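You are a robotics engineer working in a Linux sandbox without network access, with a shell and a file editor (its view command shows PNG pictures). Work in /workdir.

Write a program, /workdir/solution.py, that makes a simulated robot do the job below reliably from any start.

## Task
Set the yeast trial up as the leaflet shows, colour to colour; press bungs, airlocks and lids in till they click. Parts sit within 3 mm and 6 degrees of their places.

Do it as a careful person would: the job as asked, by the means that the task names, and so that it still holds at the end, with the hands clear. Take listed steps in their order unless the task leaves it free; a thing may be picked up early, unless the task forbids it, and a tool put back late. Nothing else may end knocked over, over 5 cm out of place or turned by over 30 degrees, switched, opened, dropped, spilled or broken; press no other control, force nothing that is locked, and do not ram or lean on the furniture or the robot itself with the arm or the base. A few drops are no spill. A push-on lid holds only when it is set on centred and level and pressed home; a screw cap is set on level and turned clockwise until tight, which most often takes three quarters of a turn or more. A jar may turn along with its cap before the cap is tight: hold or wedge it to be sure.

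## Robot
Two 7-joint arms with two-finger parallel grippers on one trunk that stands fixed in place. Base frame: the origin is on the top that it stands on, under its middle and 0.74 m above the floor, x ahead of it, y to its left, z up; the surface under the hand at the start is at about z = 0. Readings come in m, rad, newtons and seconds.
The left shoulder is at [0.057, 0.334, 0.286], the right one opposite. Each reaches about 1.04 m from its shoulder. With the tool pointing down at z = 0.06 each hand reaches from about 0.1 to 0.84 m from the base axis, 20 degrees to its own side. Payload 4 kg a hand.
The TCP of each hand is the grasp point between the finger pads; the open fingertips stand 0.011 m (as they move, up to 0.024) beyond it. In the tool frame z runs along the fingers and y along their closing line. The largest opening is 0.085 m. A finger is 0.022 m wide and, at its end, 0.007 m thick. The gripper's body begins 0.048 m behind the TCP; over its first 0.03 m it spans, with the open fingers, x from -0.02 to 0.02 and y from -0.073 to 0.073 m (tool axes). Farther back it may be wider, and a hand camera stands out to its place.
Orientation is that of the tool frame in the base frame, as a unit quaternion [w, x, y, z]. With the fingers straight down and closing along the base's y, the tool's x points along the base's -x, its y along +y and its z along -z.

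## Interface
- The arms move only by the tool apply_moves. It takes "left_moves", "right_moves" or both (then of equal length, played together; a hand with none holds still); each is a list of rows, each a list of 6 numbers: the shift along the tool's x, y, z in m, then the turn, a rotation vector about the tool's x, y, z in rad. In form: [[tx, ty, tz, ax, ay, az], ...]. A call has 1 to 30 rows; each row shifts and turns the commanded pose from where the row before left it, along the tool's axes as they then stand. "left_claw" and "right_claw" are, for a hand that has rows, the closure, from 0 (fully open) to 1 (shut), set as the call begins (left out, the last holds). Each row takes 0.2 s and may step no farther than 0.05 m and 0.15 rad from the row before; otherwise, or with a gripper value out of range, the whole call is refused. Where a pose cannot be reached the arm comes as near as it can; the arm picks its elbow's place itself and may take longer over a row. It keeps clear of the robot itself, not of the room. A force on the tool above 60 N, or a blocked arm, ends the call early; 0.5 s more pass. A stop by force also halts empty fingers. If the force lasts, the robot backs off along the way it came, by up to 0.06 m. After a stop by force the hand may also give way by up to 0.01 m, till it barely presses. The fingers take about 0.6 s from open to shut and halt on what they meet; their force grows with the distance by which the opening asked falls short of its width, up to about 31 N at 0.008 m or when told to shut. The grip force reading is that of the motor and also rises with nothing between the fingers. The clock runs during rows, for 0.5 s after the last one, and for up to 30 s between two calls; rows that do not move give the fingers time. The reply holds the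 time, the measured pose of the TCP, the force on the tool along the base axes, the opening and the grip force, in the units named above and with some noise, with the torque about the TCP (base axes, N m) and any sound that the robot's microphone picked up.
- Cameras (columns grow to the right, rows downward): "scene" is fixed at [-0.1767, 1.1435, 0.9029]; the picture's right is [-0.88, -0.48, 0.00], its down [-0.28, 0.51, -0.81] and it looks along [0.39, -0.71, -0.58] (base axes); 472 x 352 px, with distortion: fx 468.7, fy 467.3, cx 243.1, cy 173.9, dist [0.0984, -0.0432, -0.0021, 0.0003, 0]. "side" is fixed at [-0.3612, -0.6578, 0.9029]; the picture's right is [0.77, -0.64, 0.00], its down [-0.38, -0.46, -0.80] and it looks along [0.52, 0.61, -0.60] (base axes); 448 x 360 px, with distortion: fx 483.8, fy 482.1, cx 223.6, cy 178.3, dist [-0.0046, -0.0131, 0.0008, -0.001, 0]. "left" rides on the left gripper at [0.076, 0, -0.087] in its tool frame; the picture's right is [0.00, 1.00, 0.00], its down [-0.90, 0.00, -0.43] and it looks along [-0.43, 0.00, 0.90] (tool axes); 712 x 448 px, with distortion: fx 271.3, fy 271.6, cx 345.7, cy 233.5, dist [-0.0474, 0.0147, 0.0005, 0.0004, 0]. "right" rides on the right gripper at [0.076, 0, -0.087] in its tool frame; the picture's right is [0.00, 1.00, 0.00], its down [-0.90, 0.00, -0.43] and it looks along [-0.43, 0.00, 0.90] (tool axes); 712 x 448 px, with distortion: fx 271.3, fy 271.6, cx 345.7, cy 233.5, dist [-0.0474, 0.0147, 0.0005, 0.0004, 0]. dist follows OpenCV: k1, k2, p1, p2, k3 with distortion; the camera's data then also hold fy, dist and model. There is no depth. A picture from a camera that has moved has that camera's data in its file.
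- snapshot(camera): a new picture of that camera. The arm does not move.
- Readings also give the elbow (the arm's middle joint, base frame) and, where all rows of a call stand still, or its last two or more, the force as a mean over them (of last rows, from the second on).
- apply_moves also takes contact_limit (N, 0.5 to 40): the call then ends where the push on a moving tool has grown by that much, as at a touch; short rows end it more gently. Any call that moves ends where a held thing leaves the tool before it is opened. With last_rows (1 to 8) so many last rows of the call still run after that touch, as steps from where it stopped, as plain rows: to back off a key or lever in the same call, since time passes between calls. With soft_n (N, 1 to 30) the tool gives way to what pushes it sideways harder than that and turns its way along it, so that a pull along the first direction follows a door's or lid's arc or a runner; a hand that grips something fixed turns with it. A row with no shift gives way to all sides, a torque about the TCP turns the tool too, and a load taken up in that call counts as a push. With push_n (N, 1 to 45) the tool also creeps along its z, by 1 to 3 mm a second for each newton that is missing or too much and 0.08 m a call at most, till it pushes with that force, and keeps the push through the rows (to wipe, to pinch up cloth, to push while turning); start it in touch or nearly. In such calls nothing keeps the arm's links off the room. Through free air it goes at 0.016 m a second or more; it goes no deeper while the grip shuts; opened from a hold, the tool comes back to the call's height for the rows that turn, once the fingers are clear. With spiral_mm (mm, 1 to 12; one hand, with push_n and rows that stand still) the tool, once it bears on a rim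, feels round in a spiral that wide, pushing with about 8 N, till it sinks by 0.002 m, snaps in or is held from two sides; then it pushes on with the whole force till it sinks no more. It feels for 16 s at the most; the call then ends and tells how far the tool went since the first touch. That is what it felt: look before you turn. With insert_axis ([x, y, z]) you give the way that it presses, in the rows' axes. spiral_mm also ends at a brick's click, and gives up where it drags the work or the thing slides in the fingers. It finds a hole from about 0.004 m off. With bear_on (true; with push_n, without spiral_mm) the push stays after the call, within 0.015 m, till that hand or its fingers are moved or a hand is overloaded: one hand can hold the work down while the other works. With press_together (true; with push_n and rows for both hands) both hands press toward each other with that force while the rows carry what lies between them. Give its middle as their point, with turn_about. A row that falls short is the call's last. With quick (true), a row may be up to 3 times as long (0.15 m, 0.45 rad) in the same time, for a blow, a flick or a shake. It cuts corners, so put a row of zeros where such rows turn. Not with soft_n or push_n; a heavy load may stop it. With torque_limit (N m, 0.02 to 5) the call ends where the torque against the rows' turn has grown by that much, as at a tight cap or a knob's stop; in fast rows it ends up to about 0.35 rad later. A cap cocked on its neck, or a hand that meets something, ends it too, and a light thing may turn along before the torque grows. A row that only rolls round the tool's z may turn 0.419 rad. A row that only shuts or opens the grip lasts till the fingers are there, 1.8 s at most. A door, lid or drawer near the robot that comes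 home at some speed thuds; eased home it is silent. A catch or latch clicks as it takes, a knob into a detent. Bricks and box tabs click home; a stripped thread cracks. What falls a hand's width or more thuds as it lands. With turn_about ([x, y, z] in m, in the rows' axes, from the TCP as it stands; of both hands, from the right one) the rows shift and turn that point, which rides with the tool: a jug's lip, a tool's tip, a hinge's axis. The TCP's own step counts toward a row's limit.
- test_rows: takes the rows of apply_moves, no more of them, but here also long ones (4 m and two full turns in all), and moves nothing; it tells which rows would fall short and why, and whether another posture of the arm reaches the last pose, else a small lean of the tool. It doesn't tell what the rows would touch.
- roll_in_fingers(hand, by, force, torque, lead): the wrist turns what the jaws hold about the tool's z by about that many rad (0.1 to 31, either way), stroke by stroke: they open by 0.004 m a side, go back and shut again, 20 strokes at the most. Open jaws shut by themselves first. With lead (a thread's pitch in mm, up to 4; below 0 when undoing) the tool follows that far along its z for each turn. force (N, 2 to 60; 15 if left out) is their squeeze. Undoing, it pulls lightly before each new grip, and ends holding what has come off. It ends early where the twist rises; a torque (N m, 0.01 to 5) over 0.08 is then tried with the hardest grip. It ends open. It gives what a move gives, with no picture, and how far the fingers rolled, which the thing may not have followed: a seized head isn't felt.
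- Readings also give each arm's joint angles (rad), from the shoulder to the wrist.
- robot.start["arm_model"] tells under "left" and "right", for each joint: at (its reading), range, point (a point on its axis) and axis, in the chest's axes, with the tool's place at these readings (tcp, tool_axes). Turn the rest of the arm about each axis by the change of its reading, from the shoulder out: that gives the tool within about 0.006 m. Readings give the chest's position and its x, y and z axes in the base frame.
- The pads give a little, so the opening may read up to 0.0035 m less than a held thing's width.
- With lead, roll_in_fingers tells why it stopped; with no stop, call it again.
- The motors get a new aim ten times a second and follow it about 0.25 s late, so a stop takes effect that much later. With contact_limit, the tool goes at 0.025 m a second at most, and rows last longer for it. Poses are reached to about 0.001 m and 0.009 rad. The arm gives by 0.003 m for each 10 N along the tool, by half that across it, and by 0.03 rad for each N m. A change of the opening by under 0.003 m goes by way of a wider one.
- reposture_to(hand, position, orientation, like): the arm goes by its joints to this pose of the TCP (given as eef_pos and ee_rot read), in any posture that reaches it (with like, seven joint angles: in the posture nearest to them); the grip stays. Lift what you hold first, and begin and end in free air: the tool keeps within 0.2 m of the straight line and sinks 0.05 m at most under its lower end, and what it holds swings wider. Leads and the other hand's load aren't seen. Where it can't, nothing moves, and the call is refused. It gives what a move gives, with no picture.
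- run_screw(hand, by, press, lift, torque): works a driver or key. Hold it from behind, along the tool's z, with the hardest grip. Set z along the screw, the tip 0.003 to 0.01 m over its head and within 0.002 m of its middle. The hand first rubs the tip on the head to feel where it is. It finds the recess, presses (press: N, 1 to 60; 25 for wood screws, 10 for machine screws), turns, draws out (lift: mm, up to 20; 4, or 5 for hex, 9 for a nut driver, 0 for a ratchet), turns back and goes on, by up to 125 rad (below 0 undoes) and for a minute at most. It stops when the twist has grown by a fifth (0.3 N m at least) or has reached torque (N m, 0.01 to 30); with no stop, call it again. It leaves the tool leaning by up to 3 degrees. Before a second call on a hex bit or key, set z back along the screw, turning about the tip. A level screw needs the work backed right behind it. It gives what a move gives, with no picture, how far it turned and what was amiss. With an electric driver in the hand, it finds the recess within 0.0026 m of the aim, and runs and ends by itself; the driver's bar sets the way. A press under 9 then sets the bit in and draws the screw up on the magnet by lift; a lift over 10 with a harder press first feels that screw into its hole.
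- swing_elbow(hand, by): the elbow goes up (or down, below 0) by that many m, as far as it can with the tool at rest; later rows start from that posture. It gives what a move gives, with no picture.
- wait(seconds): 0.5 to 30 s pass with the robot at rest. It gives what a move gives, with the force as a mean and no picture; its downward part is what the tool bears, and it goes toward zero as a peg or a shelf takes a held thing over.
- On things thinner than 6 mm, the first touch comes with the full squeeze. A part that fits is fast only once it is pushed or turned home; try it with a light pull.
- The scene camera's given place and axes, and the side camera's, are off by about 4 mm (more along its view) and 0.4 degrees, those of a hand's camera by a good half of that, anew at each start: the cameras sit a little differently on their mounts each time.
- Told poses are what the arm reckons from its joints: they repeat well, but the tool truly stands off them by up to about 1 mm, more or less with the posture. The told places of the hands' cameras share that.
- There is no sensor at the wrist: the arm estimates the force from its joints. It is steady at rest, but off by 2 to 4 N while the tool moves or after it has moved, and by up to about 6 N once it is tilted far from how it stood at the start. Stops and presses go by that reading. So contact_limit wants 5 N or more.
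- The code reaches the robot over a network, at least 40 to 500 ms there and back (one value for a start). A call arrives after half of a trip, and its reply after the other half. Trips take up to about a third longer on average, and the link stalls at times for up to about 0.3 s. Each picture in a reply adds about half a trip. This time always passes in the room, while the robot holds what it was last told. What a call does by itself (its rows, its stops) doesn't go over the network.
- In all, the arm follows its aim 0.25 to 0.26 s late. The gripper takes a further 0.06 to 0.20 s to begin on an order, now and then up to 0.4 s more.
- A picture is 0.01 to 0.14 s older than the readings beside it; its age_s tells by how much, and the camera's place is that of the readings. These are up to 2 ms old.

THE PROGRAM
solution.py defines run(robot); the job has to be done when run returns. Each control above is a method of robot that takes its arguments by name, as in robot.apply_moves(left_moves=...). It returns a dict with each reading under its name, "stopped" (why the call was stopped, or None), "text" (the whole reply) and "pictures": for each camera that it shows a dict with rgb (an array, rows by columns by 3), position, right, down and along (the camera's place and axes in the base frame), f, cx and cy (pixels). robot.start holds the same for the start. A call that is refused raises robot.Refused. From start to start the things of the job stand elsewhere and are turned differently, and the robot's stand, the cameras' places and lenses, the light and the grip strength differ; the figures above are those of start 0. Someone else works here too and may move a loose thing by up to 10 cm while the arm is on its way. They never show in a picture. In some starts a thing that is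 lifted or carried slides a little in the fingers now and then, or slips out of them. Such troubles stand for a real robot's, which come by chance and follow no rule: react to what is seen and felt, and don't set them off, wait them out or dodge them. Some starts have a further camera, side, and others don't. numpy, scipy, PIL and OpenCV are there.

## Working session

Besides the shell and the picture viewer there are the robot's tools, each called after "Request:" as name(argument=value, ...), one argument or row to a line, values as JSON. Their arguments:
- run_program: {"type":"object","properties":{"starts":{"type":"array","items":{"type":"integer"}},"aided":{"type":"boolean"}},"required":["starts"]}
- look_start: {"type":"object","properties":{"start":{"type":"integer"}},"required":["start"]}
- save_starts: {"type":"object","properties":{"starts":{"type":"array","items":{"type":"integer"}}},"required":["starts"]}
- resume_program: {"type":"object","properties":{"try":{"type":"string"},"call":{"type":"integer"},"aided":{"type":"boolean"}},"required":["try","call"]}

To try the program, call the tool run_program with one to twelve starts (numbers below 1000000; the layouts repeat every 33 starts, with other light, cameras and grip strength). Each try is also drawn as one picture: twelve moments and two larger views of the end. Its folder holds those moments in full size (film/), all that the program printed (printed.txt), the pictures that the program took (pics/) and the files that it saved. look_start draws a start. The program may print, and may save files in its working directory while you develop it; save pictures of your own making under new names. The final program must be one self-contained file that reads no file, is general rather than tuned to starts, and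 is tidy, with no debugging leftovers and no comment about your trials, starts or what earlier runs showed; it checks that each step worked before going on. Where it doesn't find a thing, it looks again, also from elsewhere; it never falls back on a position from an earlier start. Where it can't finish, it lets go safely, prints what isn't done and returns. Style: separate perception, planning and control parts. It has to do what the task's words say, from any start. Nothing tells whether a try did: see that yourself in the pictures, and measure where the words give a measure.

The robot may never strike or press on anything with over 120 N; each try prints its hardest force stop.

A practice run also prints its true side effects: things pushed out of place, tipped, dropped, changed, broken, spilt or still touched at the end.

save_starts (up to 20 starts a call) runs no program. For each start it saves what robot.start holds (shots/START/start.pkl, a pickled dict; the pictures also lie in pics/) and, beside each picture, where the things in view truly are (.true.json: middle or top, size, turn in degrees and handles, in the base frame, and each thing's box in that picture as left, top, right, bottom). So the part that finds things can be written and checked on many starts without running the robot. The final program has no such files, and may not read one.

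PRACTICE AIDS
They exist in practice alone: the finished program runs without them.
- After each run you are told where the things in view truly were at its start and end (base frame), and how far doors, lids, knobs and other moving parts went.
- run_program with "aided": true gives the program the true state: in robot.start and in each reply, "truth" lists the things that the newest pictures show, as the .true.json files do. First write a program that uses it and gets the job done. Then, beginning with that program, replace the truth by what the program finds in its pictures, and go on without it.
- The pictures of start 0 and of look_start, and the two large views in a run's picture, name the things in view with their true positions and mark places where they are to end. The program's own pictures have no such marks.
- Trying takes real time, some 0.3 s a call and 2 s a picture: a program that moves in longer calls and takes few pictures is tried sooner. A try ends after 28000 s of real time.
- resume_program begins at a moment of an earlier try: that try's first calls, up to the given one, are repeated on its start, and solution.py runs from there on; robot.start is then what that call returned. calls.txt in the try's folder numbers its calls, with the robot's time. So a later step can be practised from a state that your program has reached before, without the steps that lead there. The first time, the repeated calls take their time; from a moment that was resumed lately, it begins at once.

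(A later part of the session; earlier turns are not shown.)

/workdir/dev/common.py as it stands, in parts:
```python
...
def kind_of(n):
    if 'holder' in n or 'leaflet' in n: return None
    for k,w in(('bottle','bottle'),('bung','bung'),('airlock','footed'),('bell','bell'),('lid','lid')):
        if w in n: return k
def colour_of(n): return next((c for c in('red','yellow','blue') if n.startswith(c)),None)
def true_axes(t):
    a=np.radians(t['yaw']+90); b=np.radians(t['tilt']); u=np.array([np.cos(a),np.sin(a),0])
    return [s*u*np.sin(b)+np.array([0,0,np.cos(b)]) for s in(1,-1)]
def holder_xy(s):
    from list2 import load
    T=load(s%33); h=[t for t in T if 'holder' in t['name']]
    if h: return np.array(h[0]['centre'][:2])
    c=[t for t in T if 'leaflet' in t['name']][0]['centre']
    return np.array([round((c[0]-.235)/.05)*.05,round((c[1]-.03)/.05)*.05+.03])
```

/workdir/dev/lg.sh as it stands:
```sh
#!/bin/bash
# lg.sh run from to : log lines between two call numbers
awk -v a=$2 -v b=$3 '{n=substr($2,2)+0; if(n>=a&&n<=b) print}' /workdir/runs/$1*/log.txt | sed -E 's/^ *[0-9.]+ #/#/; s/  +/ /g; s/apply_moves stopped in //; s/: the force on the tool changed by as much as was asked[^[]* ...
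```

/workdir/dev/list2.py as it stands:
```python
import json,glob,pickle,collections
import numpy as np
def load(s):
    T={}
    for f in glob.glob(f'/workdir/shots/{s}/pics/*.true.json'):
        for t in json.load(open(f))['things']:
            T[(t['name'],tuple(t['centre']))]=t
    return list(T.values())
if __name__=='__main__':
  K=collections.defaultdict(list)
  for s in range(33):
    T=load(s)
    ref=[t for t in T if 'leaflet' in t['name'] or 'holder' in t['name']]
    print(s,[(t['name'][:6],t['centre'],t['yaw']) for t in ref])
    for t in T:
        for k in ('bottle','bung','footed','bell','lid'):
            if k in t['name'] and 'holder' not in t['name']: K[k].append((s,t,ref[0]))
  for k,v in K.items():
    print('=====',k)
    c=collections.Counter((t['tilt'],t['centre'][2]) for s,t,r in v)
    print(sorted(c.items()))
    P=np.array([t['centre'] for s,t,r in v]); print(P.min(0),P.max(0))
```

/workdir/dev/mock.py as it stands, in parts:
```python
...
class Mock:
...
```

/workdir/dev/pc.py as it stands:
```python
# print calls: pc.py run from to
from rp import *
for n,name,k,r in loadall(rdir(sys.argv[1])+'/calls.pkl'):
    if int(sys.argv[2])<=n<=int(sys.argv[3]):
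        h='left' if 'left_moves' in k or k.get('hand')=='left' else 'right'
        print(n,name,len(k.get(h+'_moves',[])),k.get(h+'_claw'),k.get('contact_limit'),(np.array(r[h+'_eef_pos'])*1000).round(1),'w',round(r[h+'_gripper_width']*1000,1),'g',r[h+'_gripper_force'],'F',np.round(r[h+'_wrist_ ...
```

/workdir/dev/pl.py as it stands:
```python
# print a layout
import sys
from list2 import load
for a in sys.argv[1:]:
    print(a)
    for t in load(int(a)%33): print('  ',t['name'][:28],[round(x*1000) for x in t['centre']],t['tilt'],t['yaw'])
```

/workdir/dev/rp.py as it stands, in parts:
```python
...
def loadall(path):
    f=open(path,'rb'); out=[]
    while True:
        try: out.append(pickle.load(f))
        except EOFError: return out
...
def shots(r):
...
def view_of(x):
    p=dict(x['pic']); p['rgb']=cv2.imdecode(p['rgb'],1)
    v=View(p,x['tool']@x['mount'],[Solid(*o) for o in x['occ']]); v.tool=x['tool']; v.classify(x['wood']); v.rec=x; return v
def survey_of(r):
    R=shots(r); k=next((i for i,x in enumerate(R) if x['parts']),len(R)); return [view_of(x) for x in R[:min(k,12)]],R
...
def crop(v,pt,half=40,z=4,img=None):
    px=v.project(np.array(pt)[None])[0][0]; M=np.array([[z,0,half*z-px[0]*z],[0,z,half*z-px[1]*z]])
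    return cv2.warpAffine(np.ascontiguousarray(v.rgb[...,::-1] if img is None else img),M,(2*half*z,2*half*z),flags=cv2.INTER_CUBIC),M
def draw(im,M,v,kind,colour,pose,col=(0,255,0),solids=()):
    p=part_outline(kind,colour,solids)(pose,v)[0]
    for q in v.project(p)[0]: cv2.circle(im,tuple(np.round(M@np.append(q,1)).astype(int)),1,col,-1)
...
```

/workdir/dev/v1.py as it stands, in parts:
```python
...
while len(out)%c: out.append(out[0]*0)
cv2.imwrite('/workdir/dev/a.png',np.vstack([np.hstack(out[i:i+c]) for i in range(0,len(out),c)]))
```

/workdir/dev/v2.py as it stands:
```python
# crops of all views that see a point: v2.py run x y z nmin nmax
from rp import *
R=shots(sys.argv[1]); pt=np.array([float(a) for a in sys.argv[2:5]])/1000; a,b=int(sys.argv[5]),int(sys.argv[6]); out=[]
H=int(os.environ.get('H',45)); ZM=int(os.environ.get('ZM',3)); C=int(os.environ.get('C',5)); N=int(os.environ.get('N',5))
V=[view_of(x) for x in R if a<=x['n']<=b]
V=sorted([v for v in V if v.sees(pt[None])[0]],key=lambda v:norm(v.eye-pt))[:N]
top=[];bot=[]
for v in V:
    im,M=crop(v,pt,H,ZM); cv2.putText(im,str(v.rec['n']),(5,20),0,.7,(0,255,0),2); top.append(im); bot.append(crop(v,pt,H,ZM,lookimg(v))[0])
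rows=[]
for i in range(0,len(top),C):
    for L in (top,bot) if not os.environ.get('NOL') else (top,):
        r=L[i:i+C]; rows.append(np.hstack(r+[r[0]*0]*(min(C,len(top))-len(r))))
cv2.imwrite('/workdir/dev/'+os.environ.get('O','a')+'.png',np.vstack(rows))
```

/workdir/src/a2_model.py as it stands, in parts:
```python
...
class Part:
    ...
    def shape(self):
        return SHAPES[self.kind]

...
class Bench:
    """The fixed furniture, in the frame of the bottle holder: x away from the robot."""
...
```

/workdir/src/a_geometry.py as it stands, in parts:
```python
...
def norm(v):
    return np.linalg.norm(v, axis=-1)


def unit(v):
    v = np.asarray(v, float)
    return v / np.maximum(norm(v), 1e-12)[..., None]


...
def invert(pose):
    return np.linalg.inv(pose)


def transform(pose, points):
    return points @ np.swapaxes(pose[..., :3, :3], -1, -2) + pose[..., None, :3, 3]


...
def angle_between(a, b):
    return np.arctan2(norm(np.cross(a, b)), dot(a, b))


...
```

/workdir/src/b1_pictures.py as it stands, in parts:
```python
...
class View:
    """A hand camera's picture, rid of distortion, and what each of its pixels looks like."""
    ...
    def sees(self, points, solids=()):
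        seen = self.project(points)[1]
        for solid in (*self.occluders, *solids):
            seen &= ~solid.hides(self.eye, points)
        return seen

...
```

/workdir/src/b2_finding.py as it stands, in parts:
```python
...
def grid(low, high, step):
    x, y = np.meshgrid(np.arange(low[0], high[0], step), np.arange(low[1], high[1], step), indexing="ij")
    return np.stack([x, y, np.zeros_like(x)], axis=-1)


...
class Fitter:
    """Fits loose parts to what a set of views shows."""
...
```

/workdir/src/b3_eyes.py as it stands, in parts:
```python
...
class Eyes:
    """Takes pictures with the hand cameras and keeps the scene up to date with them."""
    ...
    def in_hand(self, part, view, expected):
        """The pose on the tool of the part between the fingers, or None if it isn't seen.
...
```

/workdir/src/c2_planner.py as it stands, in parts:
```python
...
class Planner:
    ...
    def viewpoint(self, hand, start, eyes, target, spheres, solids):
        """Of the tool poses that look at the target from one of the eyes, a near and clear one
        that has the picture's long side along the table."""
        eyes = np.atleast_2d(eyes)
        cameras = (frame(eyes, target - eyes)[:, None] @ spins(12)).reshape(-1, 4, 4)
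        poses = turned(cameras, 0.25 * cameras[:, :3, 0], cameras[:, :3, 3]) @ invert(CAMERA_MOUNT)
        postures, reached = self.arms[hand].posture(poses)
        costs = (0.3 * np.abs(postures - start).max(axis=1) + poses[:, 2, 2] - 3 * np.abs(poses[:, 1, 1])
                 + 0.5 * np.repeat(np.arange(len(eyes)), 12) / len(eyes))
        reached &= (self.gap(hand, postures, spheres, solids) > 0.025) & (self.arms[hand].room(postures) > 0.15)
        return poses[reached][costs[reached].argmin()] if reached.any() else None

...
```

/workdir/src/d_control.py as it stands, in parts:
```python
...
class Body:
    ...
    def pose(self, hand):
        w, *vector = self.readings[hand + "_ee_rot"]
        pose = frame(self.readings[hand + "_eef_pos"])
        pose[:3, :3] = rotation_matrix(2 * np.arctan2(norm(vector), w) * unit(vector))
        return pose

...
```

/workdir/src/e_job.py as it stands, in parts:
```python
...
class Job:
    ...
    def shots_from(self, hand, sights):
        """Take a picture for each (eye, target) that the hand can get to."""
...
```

```bash
cd /workdir/dev; export OPENBLAS_NUM_THREADS=1; python3 pc.py 025_start41 205 214; cat > t41.py <<'E'
# look for low grip force while holding, and in-hand jumps
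from rp import *
import re
for d in sorted(glob.glob('/workdir/runs/025*')):
    out=[]
    for l in open(d+'/log.txt'):
        m=re.search(r'#(\d+) +hand (\S+) s(\S+) d \[(.*?)\] (\S+)deg',l)
        if m:
            v=np.array(eval(m[4]))
            if norm(v)>2.0 or abs(float(m[5]))>4: out.append(f'{m[1]} {m[2]} s{m[3]} {v} {m[5]} '+l.split('err')[-1].strip())
    print(d[-7:],*out,sep='\n   ')
E
python3 t41.py
```

```text
205 apply_moves 3 None 10 [204.2 227.4  67.6] w 50.7 g 0.0 F [ 1. -0.  2.]  []
206 apply_moves 4 None 10 [203.5 228.4  55.7] w 50.7 g 0.0 F [0. 0. 2.]  []
207 apply_moves 1 1.0 None [203.5 228.3  55.7] w 26.1 g 32.8 F [-0. -0.  4.]  []
208 apply_moves 4 None None [204.  227.6 114.9] w 26.1 g 32.9 F [ 1. -0. -1.]  []
210 apply_moves 10 None None [400.   29.8 233. ] w 25.5 g 33.5 F [-0.  2. -0.]  []
212 apply_moves 2 None None [363.6  -5.4 248.2] w 25.5 g 33.0 F [ 1.  2. -0.]  []
214 apply_moves 3 None None [397.7  29.4 209.4] w 25.5 g 32.8 F [ 0. -0.  0.]  []
start33
   79 r-bottle s0.79 [-1.4  0.   2.1] -1.9 [-0.1, 0.3, 0.4] tilt88/90
   130 b-bottle s0.72 [-2.9 -0.1  0.2] -1.2 [-0.6, -0.6, -0.6] tilt1/1
   412 y-lid s0.64 [-1.3 -0.   4.1] -1.3 [-1.1, 1.0, -2.0] tilt1/2
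start35
   42 --bell s0.61 [ 0.2 -0.  -3.7] -8.3 [-4.5, 0.0, 3.4] tilt8/0
   533 b-lid s0.68 [-2.1 -0.1  2.6] -4.3 [-2.4, 0.3, -3.5] tilt5/0
start37
   99 b-bottle s0.80 [-1.8  0.1  1.8] -1.2 [0.3, -0.6, -0.4] tilt89/90
   370 --bell s0.57 [-2.3  0.   1.7] -0.9 [-0.7, 0.7, -1.7] tilt2/1
start38
   316 --bell s0.54 [9.5 0.  7.2] 14.8 [-0.8, -5.4, 6.0] tilt15/2
   329 --bell s0.62 [-0.1 -0.1  2.1] -2.6 [-3.2, -12.8, 0.0] tilt3/34
   331 --bell s0.64 [ 1.1  0.  -1.9] 3.1 [-3.4, -11.4, 2.8] tilt3/31
   339 --bell s0.68 [-1.1 -0.   2. ] -2.6 [-4.1, -14.9, -1.8] tilt2/41
start40
   38 r-bottle s0.76 [-1.5  0.   1.9] -1.2 [-0.6, -0.0, -0.3] tilt89/90
   65 y-bottle s0.67 [-2.2 -0.5  4.6] -1.9 [0.2, 1.5, 1.0] tilt2/2
start41
   134 r-bottle s0.78 [-2.  -0.   1.4] -1.3 [0.1, -0.4, 0.3] tilt1/1
   211 y-bung s0.64 [ 0.6 -0.7 -5.2] -0.8 [0.6, 1.3, 1.6] tilt2/2
start44
   217 y-airlock s0.57 [-1.  -0.3  1.7] -4.8 [-0.4, -0.7, 1.9] tilt85/90
start46
   47 y-bung s0.52 [-6.  -0.   3.1] 1.6 [-5.8, 5.3, -8.0] tilt1/3
start53
   356 --bell s0.62 [-1.7  0.   3.4] 0.2 [1.5, 0.2, -3.8] tilt90/89
   359 --bell s0.69 [-1.7  0.   3. ] 0.1 [-2.7, -5.8, -1.7] tilt0/179
   500 r-lid s0.68 [-1. -0.  0.] -4.4 [0.0, 0.4, -0.6] tilt4/3
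   502 r-lid s0.73 [-0.3  0.  -0.6] -13.4 [1.5, 0.5, -0.3] tilt13/2
start54
   173 y-bottle s0.76 [-0.9 -0.   3.1] -1.3 [-0.2, -0.4, 0.4] tilt1/1
start55
   66 r-bottle s0.81 [-1.1 -0.   2.5] 1.3 [-0.1, -0.4, -0.5] tilt89/90
   360 --bell s0.38 [-19.3  -0.   -7.1] -14.7 [-14.6, -0.0, 6.6] tilt15/1
   362 --bell s0.48 [-6.8 -0.  -9.8] -11.6 [-10.8, -17.5, 9.5] tilt12/15
   383 --bell s0.37 [-0.8  0.1  1.9] 2.1 [-0.7, -0.5, -2.6] tilt2/1
start64
   42 y-airlock s0.66 [ 4.5  0.1 -8.7] 11.1 [0.0, -0.5, -0.1] tilt101/101
   360 --bell s0.50 [-1.4 -0.3  2.4] -1.1 [0.2, -3.7, 1.2] tilt1/180
   438 --bell s0.51 [-1.5 -0.2  2.9] -2.2 [0.2, -2.1, 1.3] tilt2/178
```

```bash
cd /workdir/dev; export OPENBLAS_NUM_THREADS=1; rm -f a.png; cat t30.py; cat > v3.py <<'E'
# in-hand crops over several runs: v3.py run:n ... ; draws the belief before (green) and after (magenta)
from rp import *
out=[]; cache={}
for a in sys.argv[1:]:
    r,n=a.split(':'); r=r if '_' in r else '025_start'+r
    R=cache.get(r) or cache.setdefault(r,shots(r)); x=[x for x in R if x['n']==int(n)][0]; v=view_of(x)
    k,c,h=x['load'][0]; pt=transform(v.tool@h,SHAPES[k].length/2*Z[None])[0]
    im,M=crop(v,pt,int(os.environ.get('H',60)),int(os.environ.get('ZM',3))); cv2.putText(im,a,(5,20),0,.7,(0,255,0),2)
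    if not os.environ.get('RAW'):
        E=Eyes(None,None,None); new=E.in_hand(Part(k,c,None),v,h)
        draw(im,M,v,k,c,v.tool@h)
        if new is not None: draw(im,M,v,k,c,v.tool@new,(255,0,255))
    out.append(im)
c=int(os.environ.get('C',4))
while len(out)%c: out.append(out[0]*0)
cv2.imwrite('/workdir/dev/a.png',np.vstack([np.hstack(out[i:i+c]) for i in range(0,len(out),c)]))
E
python3 v3.py 46:47 35:533 53:502 33:412 35:42 53:356 55:360 38:316
```

```text
# in-hand estimator test: error of the foot (across, along), unperturbed and after made-up slides
from rp import *
E=Eyes(None,None,None); rng=np.random.default_rng(0); res={}
for run in sys.argv[1:]:
    R=shots(run); first=None
    for x in R:
        if not x['load']: first=None; continue
        k,c,h=x['load'][0]
        if k not in os.environ.get('K',k): continue
        if first is None: cnt=0
        cnt+=1
        if cnt>4: continue
        v=view_of(x); part=Part(k,c,v.tool@h)
        if first is None: first=E.in_hand(part,v,h); cur=first; continue
        def er(p):
            if p is None: return [99,99,99]
            d=invert(first)@p; return [norm(d[:2,3])*1000,abs(d[2,3])*1000,np.degrees(np.arccos(min(1,d[2,2])))]
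        t0=time.process_time(); cur=E.in_hand(part,v,cur); r=res.setdefault(k,dict(a=[],b=[],s=[],t=[])); r['a'].append(er(cur)); r['s'].append(E.support); r['t'].append(time.process_time()-t0)
        if cur is None: cur=first
        for _ in range(2):
            e=shifted(turned(first,Y*rng.uniform(-.2,.2),np.zeros(3)),first[:3,2]*rng.uniform(0,.008)+X*rng.uniform(-.002,.002))
            r['b'].append(er(E.in_hand(part,v,e)))
for k,r in res.items(): print(k,len(r['a']),'still max',np.max(r['a'],0).round(1),'slid med',np.median(r['b'],0).round(1),'90%',np.percentile(r['b'],90,0).round(1),'max',np.max(r['b'],0).round(1),'s',np.min(r['s']).round(2),np.median(r['s']).round(2),'t',np.mean(r['t']).round(2))
```

View /workdir/dev/a.png

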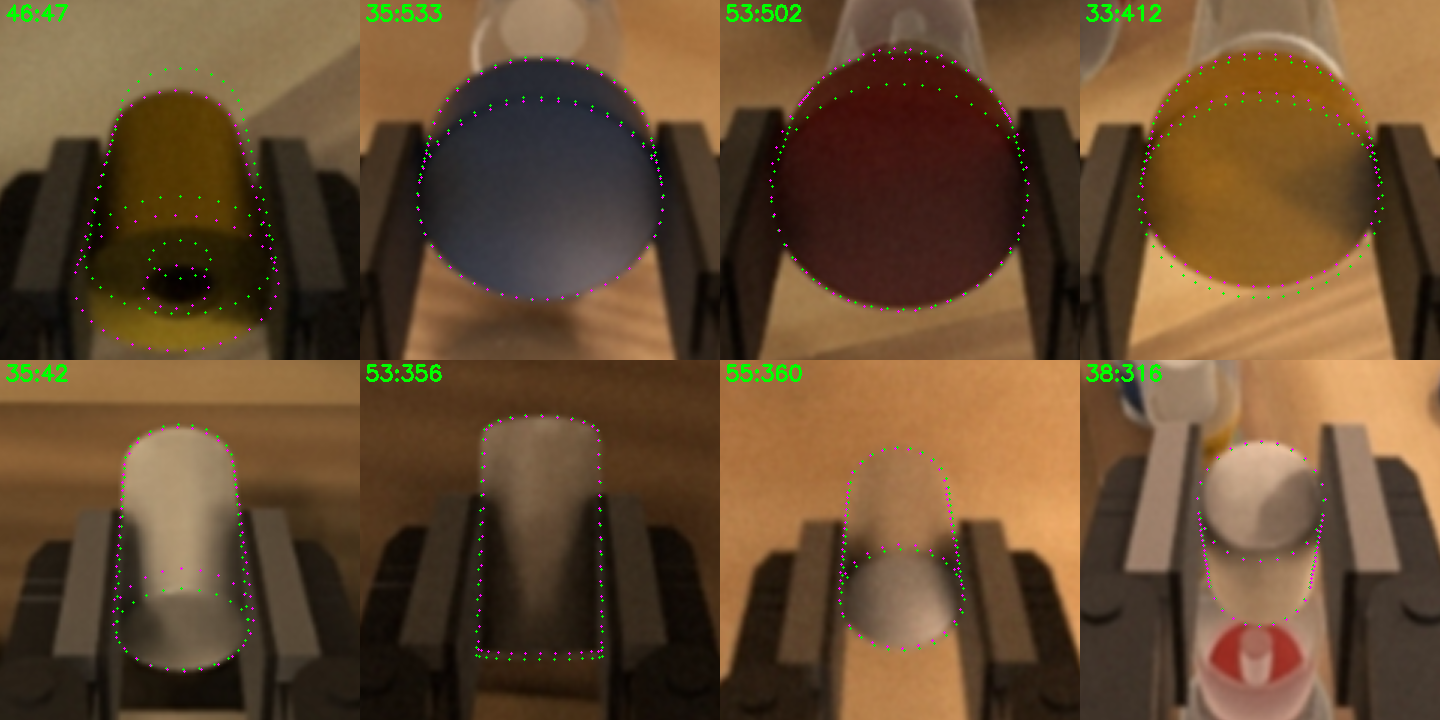

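```bash
cd /workdir/dev; export OPENBLAS_NUM_THREADS=1; cat > t42.py <<'E'
# true motion of held parts in the tool frame
from rp import *
for d in sorted(glob.glob('/workdir/runs/025*')):
    R=loadall(d+'/shots.pkl'); prev=None; out=[]; first=[]
    for x in R:
        if not x['load']: prev=None; continue
        k,c,h=x['load'][0]; mid=transform(x['tool']@h,SHAPES[k].length/2*Z[None])[0]
        T=[t for t in x['truth'] or [] if kind_of(t['name'])==k and (k=='bell' or colour_of(t['name'])==c)]
        T=[t for t in T if norm(mid-t['centre'])<0.03]
        if not T: out.append(f"{x['n']} {k} NO TRUTH"); continue
        t=min(T,key=lambda t:norm(mid-t['centre'])); loc=transform(invert(x['tool']),np.array([t['centre']]))[0]
        ax=min(true_axes(t),key=lambda a:min(angle_between(a,(x['tool']@h)[:3,2]),angle_between(-a,(x['tool']@h)[:3,2])))@x['tool'][:3,:3]; ang=np.degrees(np.arctan2(ax[0],-ax[2]))
        ref=prev or (transform(h,SHAPES[k].length/2*Z[None])[0],np.degrees(np.arctan2(h[0,2],-h[2,2])))
        da=(ang-ref[1]+90)%180-90
        if norm(loc-ref[0])>0.0025 or abs(da)>5: out.append(f"{x['n']} {k} {'' if prev else 'FIRST'} d{((loc-ref[0])*1000).round(1)} {da:.0f}deg down{(-x['tool'][2,:3]).round(1)} w{x['width']*1000:.1f}")
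        prev=loc,ang
    print(d[-7:],*out,sep='\n   ')
E
python3 t42.py
```

```text
start33
   412 lid  d[0.3 0.3 3.5] -1deg down[0. 0. 1.] w37.5
   448 lid FIRST d[-0.3 -0.4 -2.3] -13deg down[0.5 0.  0.9] w38.5
   451 lid  d[ 0.3  0.  -0.6] 12deg down[-0. -0.  1.] w38.5
   497 lid FIRST d[-0.5  0.3 -0.2] 6deg down[-0.3  0.   1. ] w37.5
   500 lid  d[0.  0.4 0.1] -6deg down[ 0.2 -0.   1. ] w37.5
start35
start37
   175 bung  d[ 1.6  1.5 -1.2] 0deg down[ 0. -0.  1.] w26.6
   262 airlock  d[-0.3  0.3  0.4] 6deg down[ 0.9 -0.   0.5] w31.0
start38
   118 bung FIRST d[-0.2 -0.1 -0.5] 5deg down[-0.2  0.3  1. ] w26.0
   122 bung  d[ 0.2 -0.5  1. ] -5deg down[ 1.  -0.   0.2] w26.0
   329 bell  d[-1.8 -0.3 -3.3] 13deg down[-0.6  0.   0.8] w20.0
   337 bell  d[ 0.3  0.3 -1.5] -72deg down[-0.6 -0.   0.8] w20.0
   437 lid  d[ 2.4  1.2 -0.6] 0deg down[0.3 0.  1. ] w37.6
start40
   65 bottle  d[0.2 0.2 5.4] -1deg down[ 0.3 -0.   1. ] w32.9
   114 bung NO TRUTH
start41
   211 bung  d[-0.5  0.  -3.9] 1deg down[0. 0. 1.] w25.5
start44
start46
   47 bung  d[-1.1 -0.5 -6.4] 4deg down[ 0.3 -0.   1. ] w25.5
start53
   477 lid  d[ 0.6  1.2 -1.5] 6deg down[ 0. -0.  1.] w37.8
start54
   173 bottle  d[ 0.6 -0.5  3.4] 0deg down[ 0.7 -0.   0.7] w55.2
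start55
   362 bell  d[-0.5  0.7 -0.6] 22deg down[-0.3 -0.   1. ] w19.8
   366 bell  d[-0.2  0.6 -0.9] 19deg down[-0.4 -0.   0.9] w19.8
start64
   42 airlock FIRST d[ 0.7 -0.4 -1.1] 11deg down[-0.5 -0.   0.9] w31.9
   45 airlock  d[ 0.3  0.7 -0. ] -22deg down[-0.3  0.   0.9] w31.9
```

```bash
cd /workdir/dev; export OPENBLAS_NUM_THREADS=1; rm -f a.png; python3 pl.py 53 54 64 61 | grep -v "bottle\|bung\|footed\|lid\|leaf"; cat > v4.py <<'E'
from rp import *
from list2 import load
rows=[]
for s in (53,54,64):
    R=shots(f'025_start{s}')
    for t in load(s%33):
        if kind_of(t['name'])=='bell' and t['tilt']>60:
            pt=np.array(t['centre']); ax=true_axes(t)[0]; c=[]
            for x in R:
                if x['load'] or not any(kind_of(u['name'])=='bell' and norm(pt-u['centre'])<0.003 for u in x['truth'] or []): continue
                v=view_of(x)
                if v.sees(pt[None])[0]: c.append((unit(v.eye-pt)@ax,norm(v.eye-pt),v))
            c=[k for k in c if k[1]<0.6]; c.sort(key=lambda k:k[0]/k[1]); c=c[:3]+c[3:][-3:]; r=[]
            for d,dist,v in c:
                H=int(0.032*271/dist); im,M=crop(v,pt,H,8); im=cv2.resize(im,(220,220)); cv2.putText(im,f"{v.rec['n']} {d:.2f} {dist:.2f}",(5,20),0,.55,(0,255,0),1); r.append(im)
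            rows.append(np.hstack(r+[r[0]*0]*(6-len(r))))
cv2.imwrite('a.png',np.vstack(rows))
E
python3 v4.py
```

```text
53
   airlock bell [528, -215, 10] 89 -85.0
   airlock bell [297, -63, 30] 0 -13.0
   airlock bell [304, -278, 18] 0 -133.0
54
   airlock bell [162, 66, 30] 0 -4.0
   airlock bell [268, -240, 30] 0 41.0
   airlock bell [382, -378, 10] 89 0.0
64
   airlock bell [178, -67, 30] 0 -152.0
   airlock bell [151, 56, 10] 89 90.0
   airlock bell [320, -363, 18] 0 81.0
61
   airlock bell [99, -65, 10] 89 -84.0
   airlock bell [181, -19, 30] 0 -72.0
   airlock bell [193, -375, 10] 89 -177.0
```

View /workdir/dev/a.png

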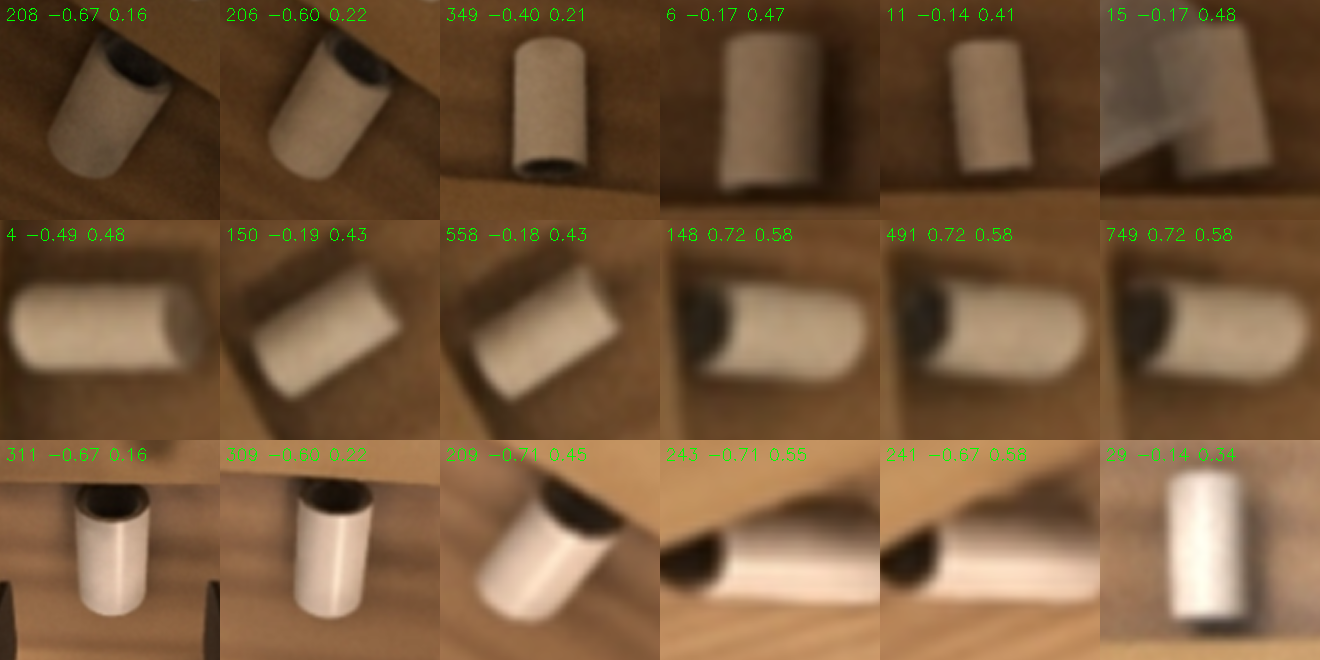

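```bash
cd /workdir/dev; export OPENBLAS_NUM_THREADS=1; cat mock.py; grep -n "SETBACK\|==\|discover" ../runs/025_start54/log.txt | cut -c1-170 | head -30
```

```text
from common import *
from list2 import load
exec(source())
def true_pose(t,B,flip):
    k=kind_of(t['name']); a=true_axes(t)[flip]
    if k=='lid' and t['tilt']>5:
        u=max([X,-X,Y,-Y],key=lambda a:B.board.distance(np.array(t['centre'])*[1,1,0]+a*[.02,.02,0])); b=np.radians(t['tilt']); a=u*np.sin(b)+Z*np.cos(b)
    return frame(np.array(t['centre'])-a*SHAPES[k].length/2,a)
def nm(p): return f'{(p.colour or "-")[0]}-{p.kind}'
class Refused(Exception): pass
class Mock:
    Refused=Refused
    def __init__(s,n):
        s.start=pickle.load(open(f'/workdir/shots/{n%33}/start.pkl','rb')); s.arms={h:Arm(s.start,h) for h in HANDS}
        s.q={h:np.array(s.start[h+'_joint angles']) for h in HANDS}; s.open=dict(left=.085,right=.085); s.t=0; s.n=0; s.rep=0; s.width=0; s.notes=[]
        s.aim={h:Body.pose(type('B',(),dict(readings=s.start))(),h) for h in HANDS}; s.true=Scene(); s.true.bench=Bench(frame([*holder_xy(n),0])); s.least=1
    def reply(s,text=''):
        r=dict(text=text,stopped=None,time_s=s.t); s.n+=1
        for h in HANDS:
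            P=s.aim[h]; v=cv2.Rodrigues(P[:3,:3])[0].ravel()
            r.update({h+'_eef_pos':P[:3,3].copy(),h+'_ee_rot':np.append(np.cos(norm(v)/2),np.sin(norm(v)/2)*unit(v)),h+'_joint angles':s.q[h],h+'_gripper_width':s.open[h],h+'_wrist_force':np.zeros(3),h+'_moment':np.zeros(3)})
        return r
    def check(s,h,Q):
        sol=s.true.bench.room+s.true.bench.stand+CAMERA_POST+s.arms[other_hand(h)].solids(s.q[other_hand(h)])
        s.least=min(s.least,s.job.planner.gap(h,np.array(Q),HAND_SPHERES,sol).min())
    def apply_moves(s,**k):
        h='left' if 'left_moves' in k else 'right'; Q=[]
        if h+'_claw' in k: s.open[h]=max(.085*(1-k[h+'_claw']),s.width if k[h+'_claw']>.99 else 0); s.t+=.8
        for r in k[h+'_moves']:
            D=frame(r[:3]); D[:3,:3]=rotation_matrix(np.array(r[3:])); P=s.aim[h]@D
            q,ok=s.arms[h].solve(s.q[h],P[None])
            if not ok[0] and separation(s.arms[h].forward(q)[0][0],P)[0]>.004: s.notes.append('SHORT'); break
            s.aim[h],s.q[h]=P,q[0]; Q.append(q[0]); s.t+=max(.2,norm(np.array(r[:3]))/.025*('contact_limit' in k))
        s.t+=.9
        if Q: s.check(h,Q)
        return s.reply('heard: snap' if k.get('contact_limit',0)>12 else '')
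    def reposture_to(s,hand,position,orientation,like):
        s.check(hand,np.linspace(s.q[hand],like,20)); s.t+=2+np.abs(s.q[hand]-like).max()*1.5; s.rep+=1
        s.q[hand]=np.array(like); s.aim[hand]=Body.pose(type('B',(),dict(readings={hand+'_ee_rot':orientation,hand+'_eef_pos':position}))(),hand); return s.reply()
class MV:
    def __init__(s,tool): s.tool=tool; s.occluders=[]; s.eye=(tool@CAMERA_MOUNT)[:3,3]
def play(n,flip=0,edit=None):
    m=Mock(n); B=m.true.bench; T=[Part(kind_of(t['name']),colour_of(t['name']),true_pose(t,B,flip)) for t in load(n%33) if kind_of(t['name'])]
    if edit: edit(T,B)
    G=globals(); G['find_bench']=lambda v:B; G['read_holder']=lambda *a:COLOURS
    shots=[]
    def shot(s,h): m.t+=.5; shots.append(h); return s.body.pose(h)
    def disc(s,*a): s.scene.parts+=[p for p in T if p not in s.scene.parts]
    Eyes.shot=shot; Eyes.calibrate=lambda *a:0; Eyes.view=lambda s,h,sh=None:MV(s.shot(h) if sh is None else sh); Eyes.discover=disc
    for k,f in dict(vanished=lambda *a:[],refit=lambda *a:True,in_hand=lambda s,p,v,e:e,refit_stack=lambda *a:1,refit_holder=lambda s,*a:B.pose,shows=lambda *a:True,surprises=lambda *a:[]).items(): setattr(Eyes,k,f)
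    class J(Job):
        def attempt(s,p,t,c=None):
            m.width=t.width; H=invert(p.pose)@t.take
            if not t.final or t.cost>2.5: m.notes.append(f"{nm(p)} {t.hand[0]} {'fit' if t.final else 'down'} c{t.cost:.1f} phi{np.degrees(np.arctan2(-H[2,0],-H[2,2])):.0f} lean{np.degrees(np.arccos(-t.take[2,2])):.0f}")
            return Job.attempt(s,p,t,c)
        def note(s,e): m.notes.append(f'SETBACK {e}')
        def survey(s): Job.survey(s); m.notes.append(f'{len(shots)}v{m.t:.0f}s')
    t0=time.process_time(); j=m.job=J(m)
    try: j.work()
    except (Stuck,Setback) as e: m.notes.append(f'STUCK {e}')
    import io,contextlib
    with contextlib.redirect_stdout(io.StringIO()) as o: j.finish()
    print(n,f'cpu{time.process_time()-t0:.0f} t{m.t:.0f} rep{m.rep} gap{m.least*1000:.0f}','; '.join(m.notes[:14]),'' if o.getvalue().startswith('The trial') else o.getvalue()[:60],flush=True)
if __name__=='__main__':
    for n in sys.argv[1:]: play(int(n),int(os.environ.get('FLIP',0)))
5:  52.0 #29 discover 12 ['y-bottle err[0.1, 0.3, 0.2] tilt90/90 m0.79 s0.71', 'r-bottle err[-0.0, -0.2, -0.6] tilt0/0 m0.80 s0.59', 'b-bottle err[-0.1, -0.1, -0.6] tilt0
8:  75.0 #37 discover 6 [] MISSING [('bell', [None]), ('lid', ['yellow', 'blue'])]
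12:  94.0 #46 discover 6 [] MISSING [('bell', [None]), ('lid', ['yellow', 'blue'])]
14: 112.3 #53 discover 6 ['--bell err[458.5, 245.1, -20.2] tilt90/0 m0.54 s0.75'] MISSING [('lid', ['yellow', 'blue'])]
17: 123.9 #59 discover 5 [] MISSING [('lid', ['yellow', 'blue'])]
19: 139.0 #67 discover 6 [] MISSING [('lid', ['yellow', 'blue'])]
22: 152.7 #75 discover 6 [] MISSING [('lid', ['yellow', 'blue'])]
23: 161.3 #81 discover 6 [] MISSING [('lid', ['yellow', 'blue'])]
24: 179.4 #87 discover 6 ['b-lid err[0.7, 0.6, -0.0] tilt20/20 m0.82 s0.74'] MISSING [('lid', ['yellow'])]
26: 179.4 #87 == r-airlock right DOWN c2.2 phi75 h12 lean33 w7 [445.2, -0.4, 27.9] cpu12
31: 199.8 #94 SETBACK the fingers met something ['r-airlock']
33: 210.4 #103 discover 3 ['r-airlock err[-0.7, 0.5, 0.0] tilt90/90 m0.92 s0.78'] MISSING [('lid', ['yellow'])]
35: 226.0 #111 discover 6 [] MISSING [('lid', ['yellow'])]
39: 243.9 #120 discover 6 [] MISSING [('lid', ['yellow'])]
41: 261.5 #127 discover 6 [] MISSING [('lid', ['yellow'])]
44: 272.5 #133 discover 5 [] MISSING [('lid', ['yellow'])]
45: 285.7 #140 discover 6 [] MISSING [('lid', ['yellow'])]
48: 299.3 #148 discover 6 [] MISSING [('lid', ['yellow'])]
49: 308.6 #154 discover 6 [] MISSING [('lid', ['yellow'])]
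50: 327.4 #160 discover 6 [] MISSING [('lid', ['yellow'])]
51: 327.4 #160 == y-bottle left FIT yellow c1.0 phi45 h72 lean45 w57 [379.1, 605.3, 28.2] cpu17
65: 369.1 #185 == r-bottle right FIT red c0.2 phi15 h142 lean15 w32 [192.0, 341.8, 79.4] cpu19
77: 414.8 #211 == b-bottle left FIT blue c0.0 phi0 h140 lean0 w32 [282.9, 489.9, 79.4] cpu22
90: 455.3 #237 == y-bung left FIT yellow c0.0 phi0 h43 lean0 w27 [370.1, 433.2, 26.9] cpu24
105: 489.7 #264 == r-bung right FIT red c0.0 phi0 h43 lean0 w27 [227.2, 253.6, 27.0] cpu26
120: 527.5 #292 == b-bung left FIT blue c0.0 phi0 h43 lean0 w27 [435.0, 433.3, 27.0] cpu29
135: 565.8 #318 == y-airlock right FIT yellow c0.5 phi60 h68 lean30 w32 [220.7, -52.9, 28.1] cpu31
163: 656.9 #382 discover 3 ['r-airlock err[-0.5, 0.9, 0.0] tilt90/90 m0.90 s0.79'] MISSING [('lid', ['yellow'])]
165: 672.2 #389 discover 6 [] MISSING [('lid', ['yellow'])]
169: 691.5 #398 discover 6 [] MISSING [('lid', ['yellow'])]
```

```bash
cd /workdir/dev; export OPENBLAS_NUM_THREADS=1; python3 pl.py 54 | grep "lid\|red-foot\|leaf"; W=250 ./lg.sh 025_start54 87 96; sed -i 's/^H=int/H=int/' v2.py; cat > cat.py <<'E'
import cv2,numpy as np,sys
I=[cv2.imread(f'/workdir/dev/{k}.png') for k in sys.argv[1]]; w=max(i.shape[1] for i in I)
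cv2.imwrite('/workdir/dev/a.png',np.vstack([np.pad(i,((0,0),(0,w-i.shape[1]),(0,0))) for i in I]))
E
python3 - <<'E'
from rp import *
R=shots('025_start54'); x=[x for x in R if x['n']>55][0]
print([(p[0],p[1],(p[2][:3,3]*1000).round()) for p in x['parts'] if p[0]=='bell'])
x=[x for x in R if 88<=x['n']<=93][-1]; cv2.imwrite('d.png',view_of(x).rgb[...,::-1])
E
```

```text
   red-footed airlock [445, -1, 28] 90 -22.0
   red airlock lid [225, -186, 19] 0 -157.0
   yellow airlock lid [116, -13, 14] 28 -103.0
   blue airlock lid [108, -201, 13] 20 101.0
   yeast trial leaflet [581, 77, 233] 0 -89.0
#87 discover 6 ['b-lid err[0.7,0.6,-0] tilt20/20 m0.82 s0.74'] MISSING [('lid',['yellow'])]
#87 bench [349.7,80,0] ('red','yellow','blue')
#87 == r-airlock right DOWN c2.2 phi75 h12 lean33 w7 [445.2,-0.4,27.9] cpu12
#88 reposture right True
#90 refit r-airlock True err[0.4,0.6,-0] tilt90/90
#92 refit r-airlock True err[0.6,0.5,-0] tilt90/90
#94 STOPPED row 3 (right hand) touch [446.7,33.4,50.1] F [1,-1,1] q [1.35,0.78,0.52,2.01,1.01,0.1,-0.77]
#94 SETBACK the fingers met something ['r-airlock']
[('bell', None, array([ 382., -360.,   10.])), ('bell', None, array([ 268., -240.,   12.])), ('bell', None, array([603., 311.,  10.]))]
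```

```bash
cd /workdir/dev; export OPENBLAS_NUM_THREADS=1; O=a H=30 ZM=4 N=6 C=6 python3 v2.py 025_start54 116 -13 14 0 170; O=b H=30 ZM=4 N=6 C=6 NOL=1 python3 v2.py 025_start54 620 311 10 0 54; python3 cat.py abd; python3 pc.py 025_start54 91 96
```

```text
91 apply_moves 3 None None [428.4  30.8  76.4] w 16.0 g 0.2 F [ 1. -1.  1.]  []
93 apply_moves 3 None 10 [441.4  32.3  57.3] w 16.0 g 0.0 F [-0. -1. -0.]  []
94 apply_moves 3 None 10 [446.7  33.4  50.1] w 15.7 g 0.0 F [ 1. -1.  1.] stopped in row 3 (right hand): the force on the to []
95 apply_moves 4 None None [407.5  28.4 109.3] w 16.0 g 0.1 F [ 2. -0.  0.]  []
96 apply_moves 2 None None [405.   27.9 158.3] w 16.0 g 0.0 F [ 0.  0. -1.]  []
```

View /workdir/dev/a.png

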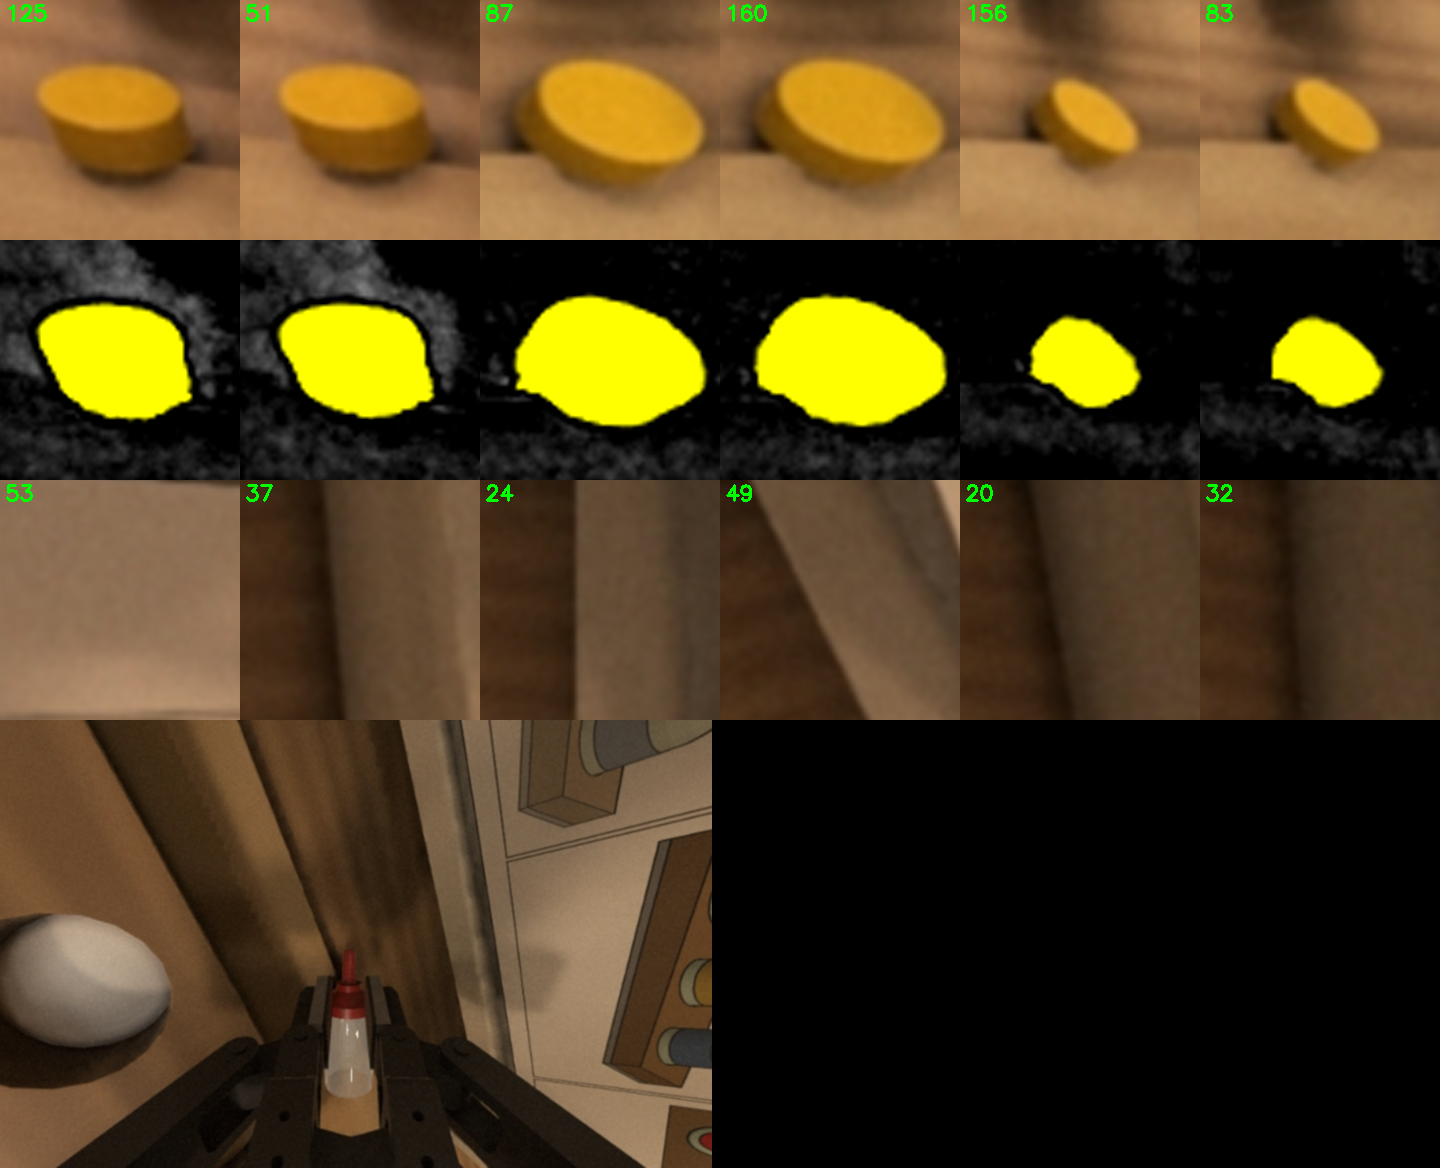

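```bash
cd /workdir/dev; export OPENBLAS_NUM_THREADS=1; rm -f a.png; cat > v5.py <<'E'
from rp import *
V,R=survey_of(sys.argv[1]); b=Bench([x for x in R if x['bench'] is not None][-1]['bench'])
f=Fitter(V,b,[]); out=[]
for v,m in zip(V,f.evidence.masks):
    im=np.ascontiguousarray(v.rgb[...,::-1]).copy(); im[m==0]=im[m==0]*[1,.55,.55]+[40,0,0]; cv2.putText(im,str(v.rec['n']),(5,40),0,1.4,(0,255,0),3); out.append(cv2.resize(im,None,fx=.53,fy=.53,interpolation=cv2.INTER_AREA))
while len(out)%4: out.append(out[0]*0)
cv2.imwrite('a.png',np.vstack([np.hstack(out[i:i+4]) for i in range(0,len(out),4)]))
E
python3 v5.py 025_start41
```

```text
(no output)
```

View /workdir/dev/a.png

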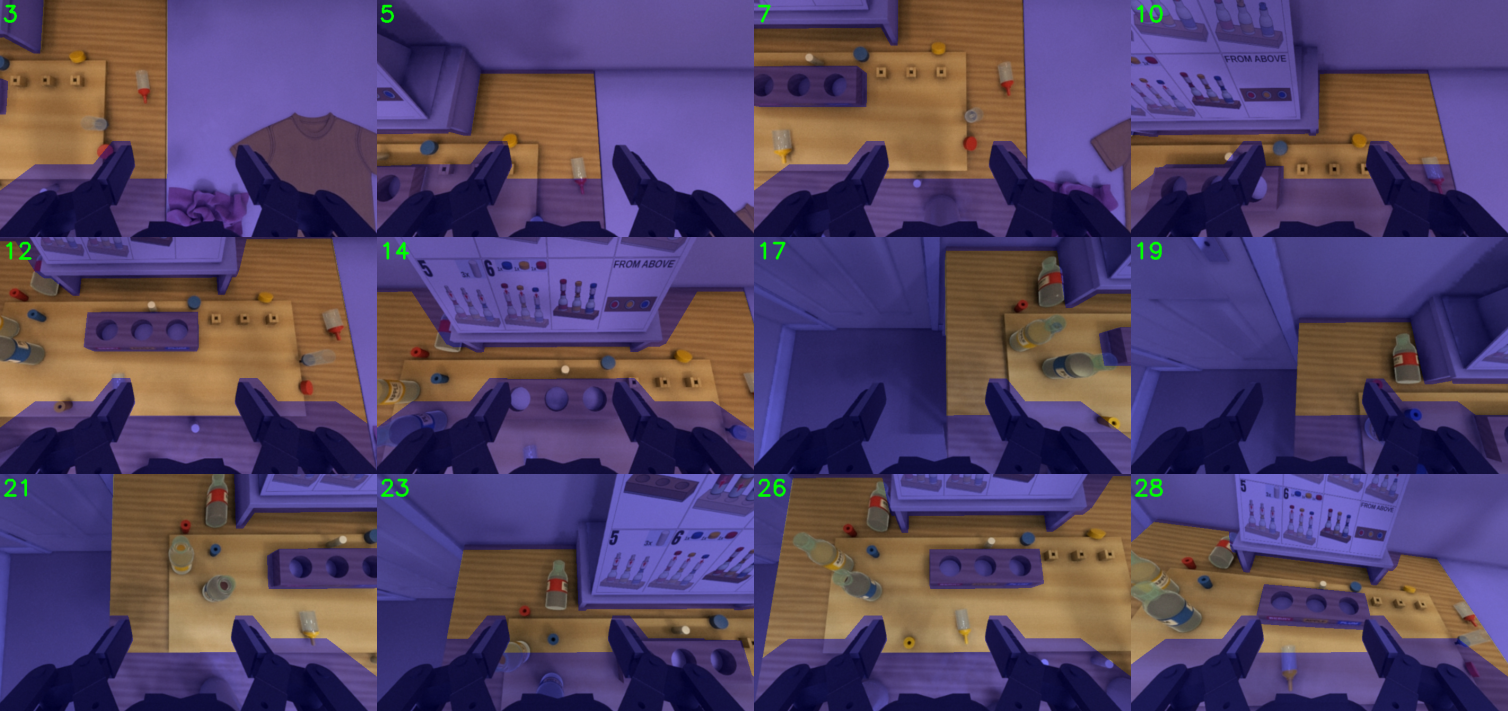

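```bash
cd /workdir/dev; export OPENBLAS_NUM_THREADS=1; sed -i 's/turned(cameras, 0.25 \* cameras/turned(cameras, -0.18 * cameras/' ../src/c2_planner.py; cat > t43.py <<'E'
# survey coverage in the mock
import mock
from mock import *
def cover(n,stations):
    m=Mock(n); B=m.true.bench; j=m.job=Job(m); V=[]
    m.snapshot=lambda camera:{'pictures':{camera:dict(m.start['pictures'][camera],position=(m.aim[camera]@CAMERA_MOUNT)[:3,3],along=(m.aim[camera]@CAMERA_MOUNT)[:3,2],right=(m.aim[camera]@CAMERA_MOUNT)[:3,0])}}
    for h,S in stations.items():
        for p,t,o in j.shots_from(h,[((x,y,z),(a,y,0)) for x,y,z,a in S]): V.append(View(p,t@CAMERA_MOUNT,o))
    P=transform(B.pose,grid((-.36,-.6),(.33,.6),.005)+.02*Z); cnt=np.zeros(P.shape[:2])
    for v in V: cnt+=v.sees(P.reshape(-1,3),B.stand+[B.holder]).reshape(cnt.shape)*(norm(P-v.eye)<.58)
    im=cv2.applyColorMap(np.clip(cnt*50,0,255).astype(np.uint8),cv2.COLORMAP_JET)
    for s in range(33):
        o=holder_xy(s)
        for t in load(s):
            if kind_of(t['name']): c=(np.array(t['centre'][:2])-o+[.36,.6])/.005; cv2.circle(im,(int(c[1]),int(c[0])),0,(0,0,0),-1)
    print(n,B.pose[:2,3],len(V),'t',m.t,'rep',m.rep,[(v.eye*100).round().astype(int).tolist()+[int(np.degrees(np.arctan2(*v.camera[1::-1,1])))] for v in V])
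    return cv2.resize(im[::-1,::-1],None,fx=3,fy=3,interpolation=cv2.INTER_NEAREST)
S={"right": [(0.28,-0.55,.41,0.24),(0.44,-0.46,.41,0.46),(0.26,-0.28,.41,0.2),(0.42,-0.2,.41,0.42),(0.24,-0.05,.41,0.2),(0.40,0.04,.41,0.40)],
   "left": [(0.28,0.62,.41,0.26),(0.46,0.56,.41,0.49),(0.28,0.38,.41,0.22),(0.44,0.30,.41,0.44),(0.24,0.15,.41,0.2)]}
if __name__=='__main__': cv2.imwrite('a.png',np.hstack([cover(n,S) for n in (8,21)]))
E
python3 t43.py
```

```text
8 [0.4  0.03] 11 t 50.661132252041384 rep 1 [[28, -55, 41, -180], [44, -46, 41, -180], [26, -28, 41, -180], [42, -20, 41, -180], [24, -5, 41, -180], [40, 4, 41, -180], [28, 62, 41, -180], [46, 56, 41, -180], [28, 38, 41, -179], [44, 30, 41, -180], [24, 15, 41, -180]]
21 [0.35 0.08] 11 t 47.90000000000004 rep 0 [[28, -55, 41, 179], [44, -46, 41, 179], [26, -28, 41, 179], [42, -20, 41, 179], [24, -5, 41, 179], [40, 4, 41, 179], [28, 62, 41, 179], [46, 56, 41, 179], [28, 38, 41, 179], [44, 30, 41, 179], [24, 15, 41, 179]]
```

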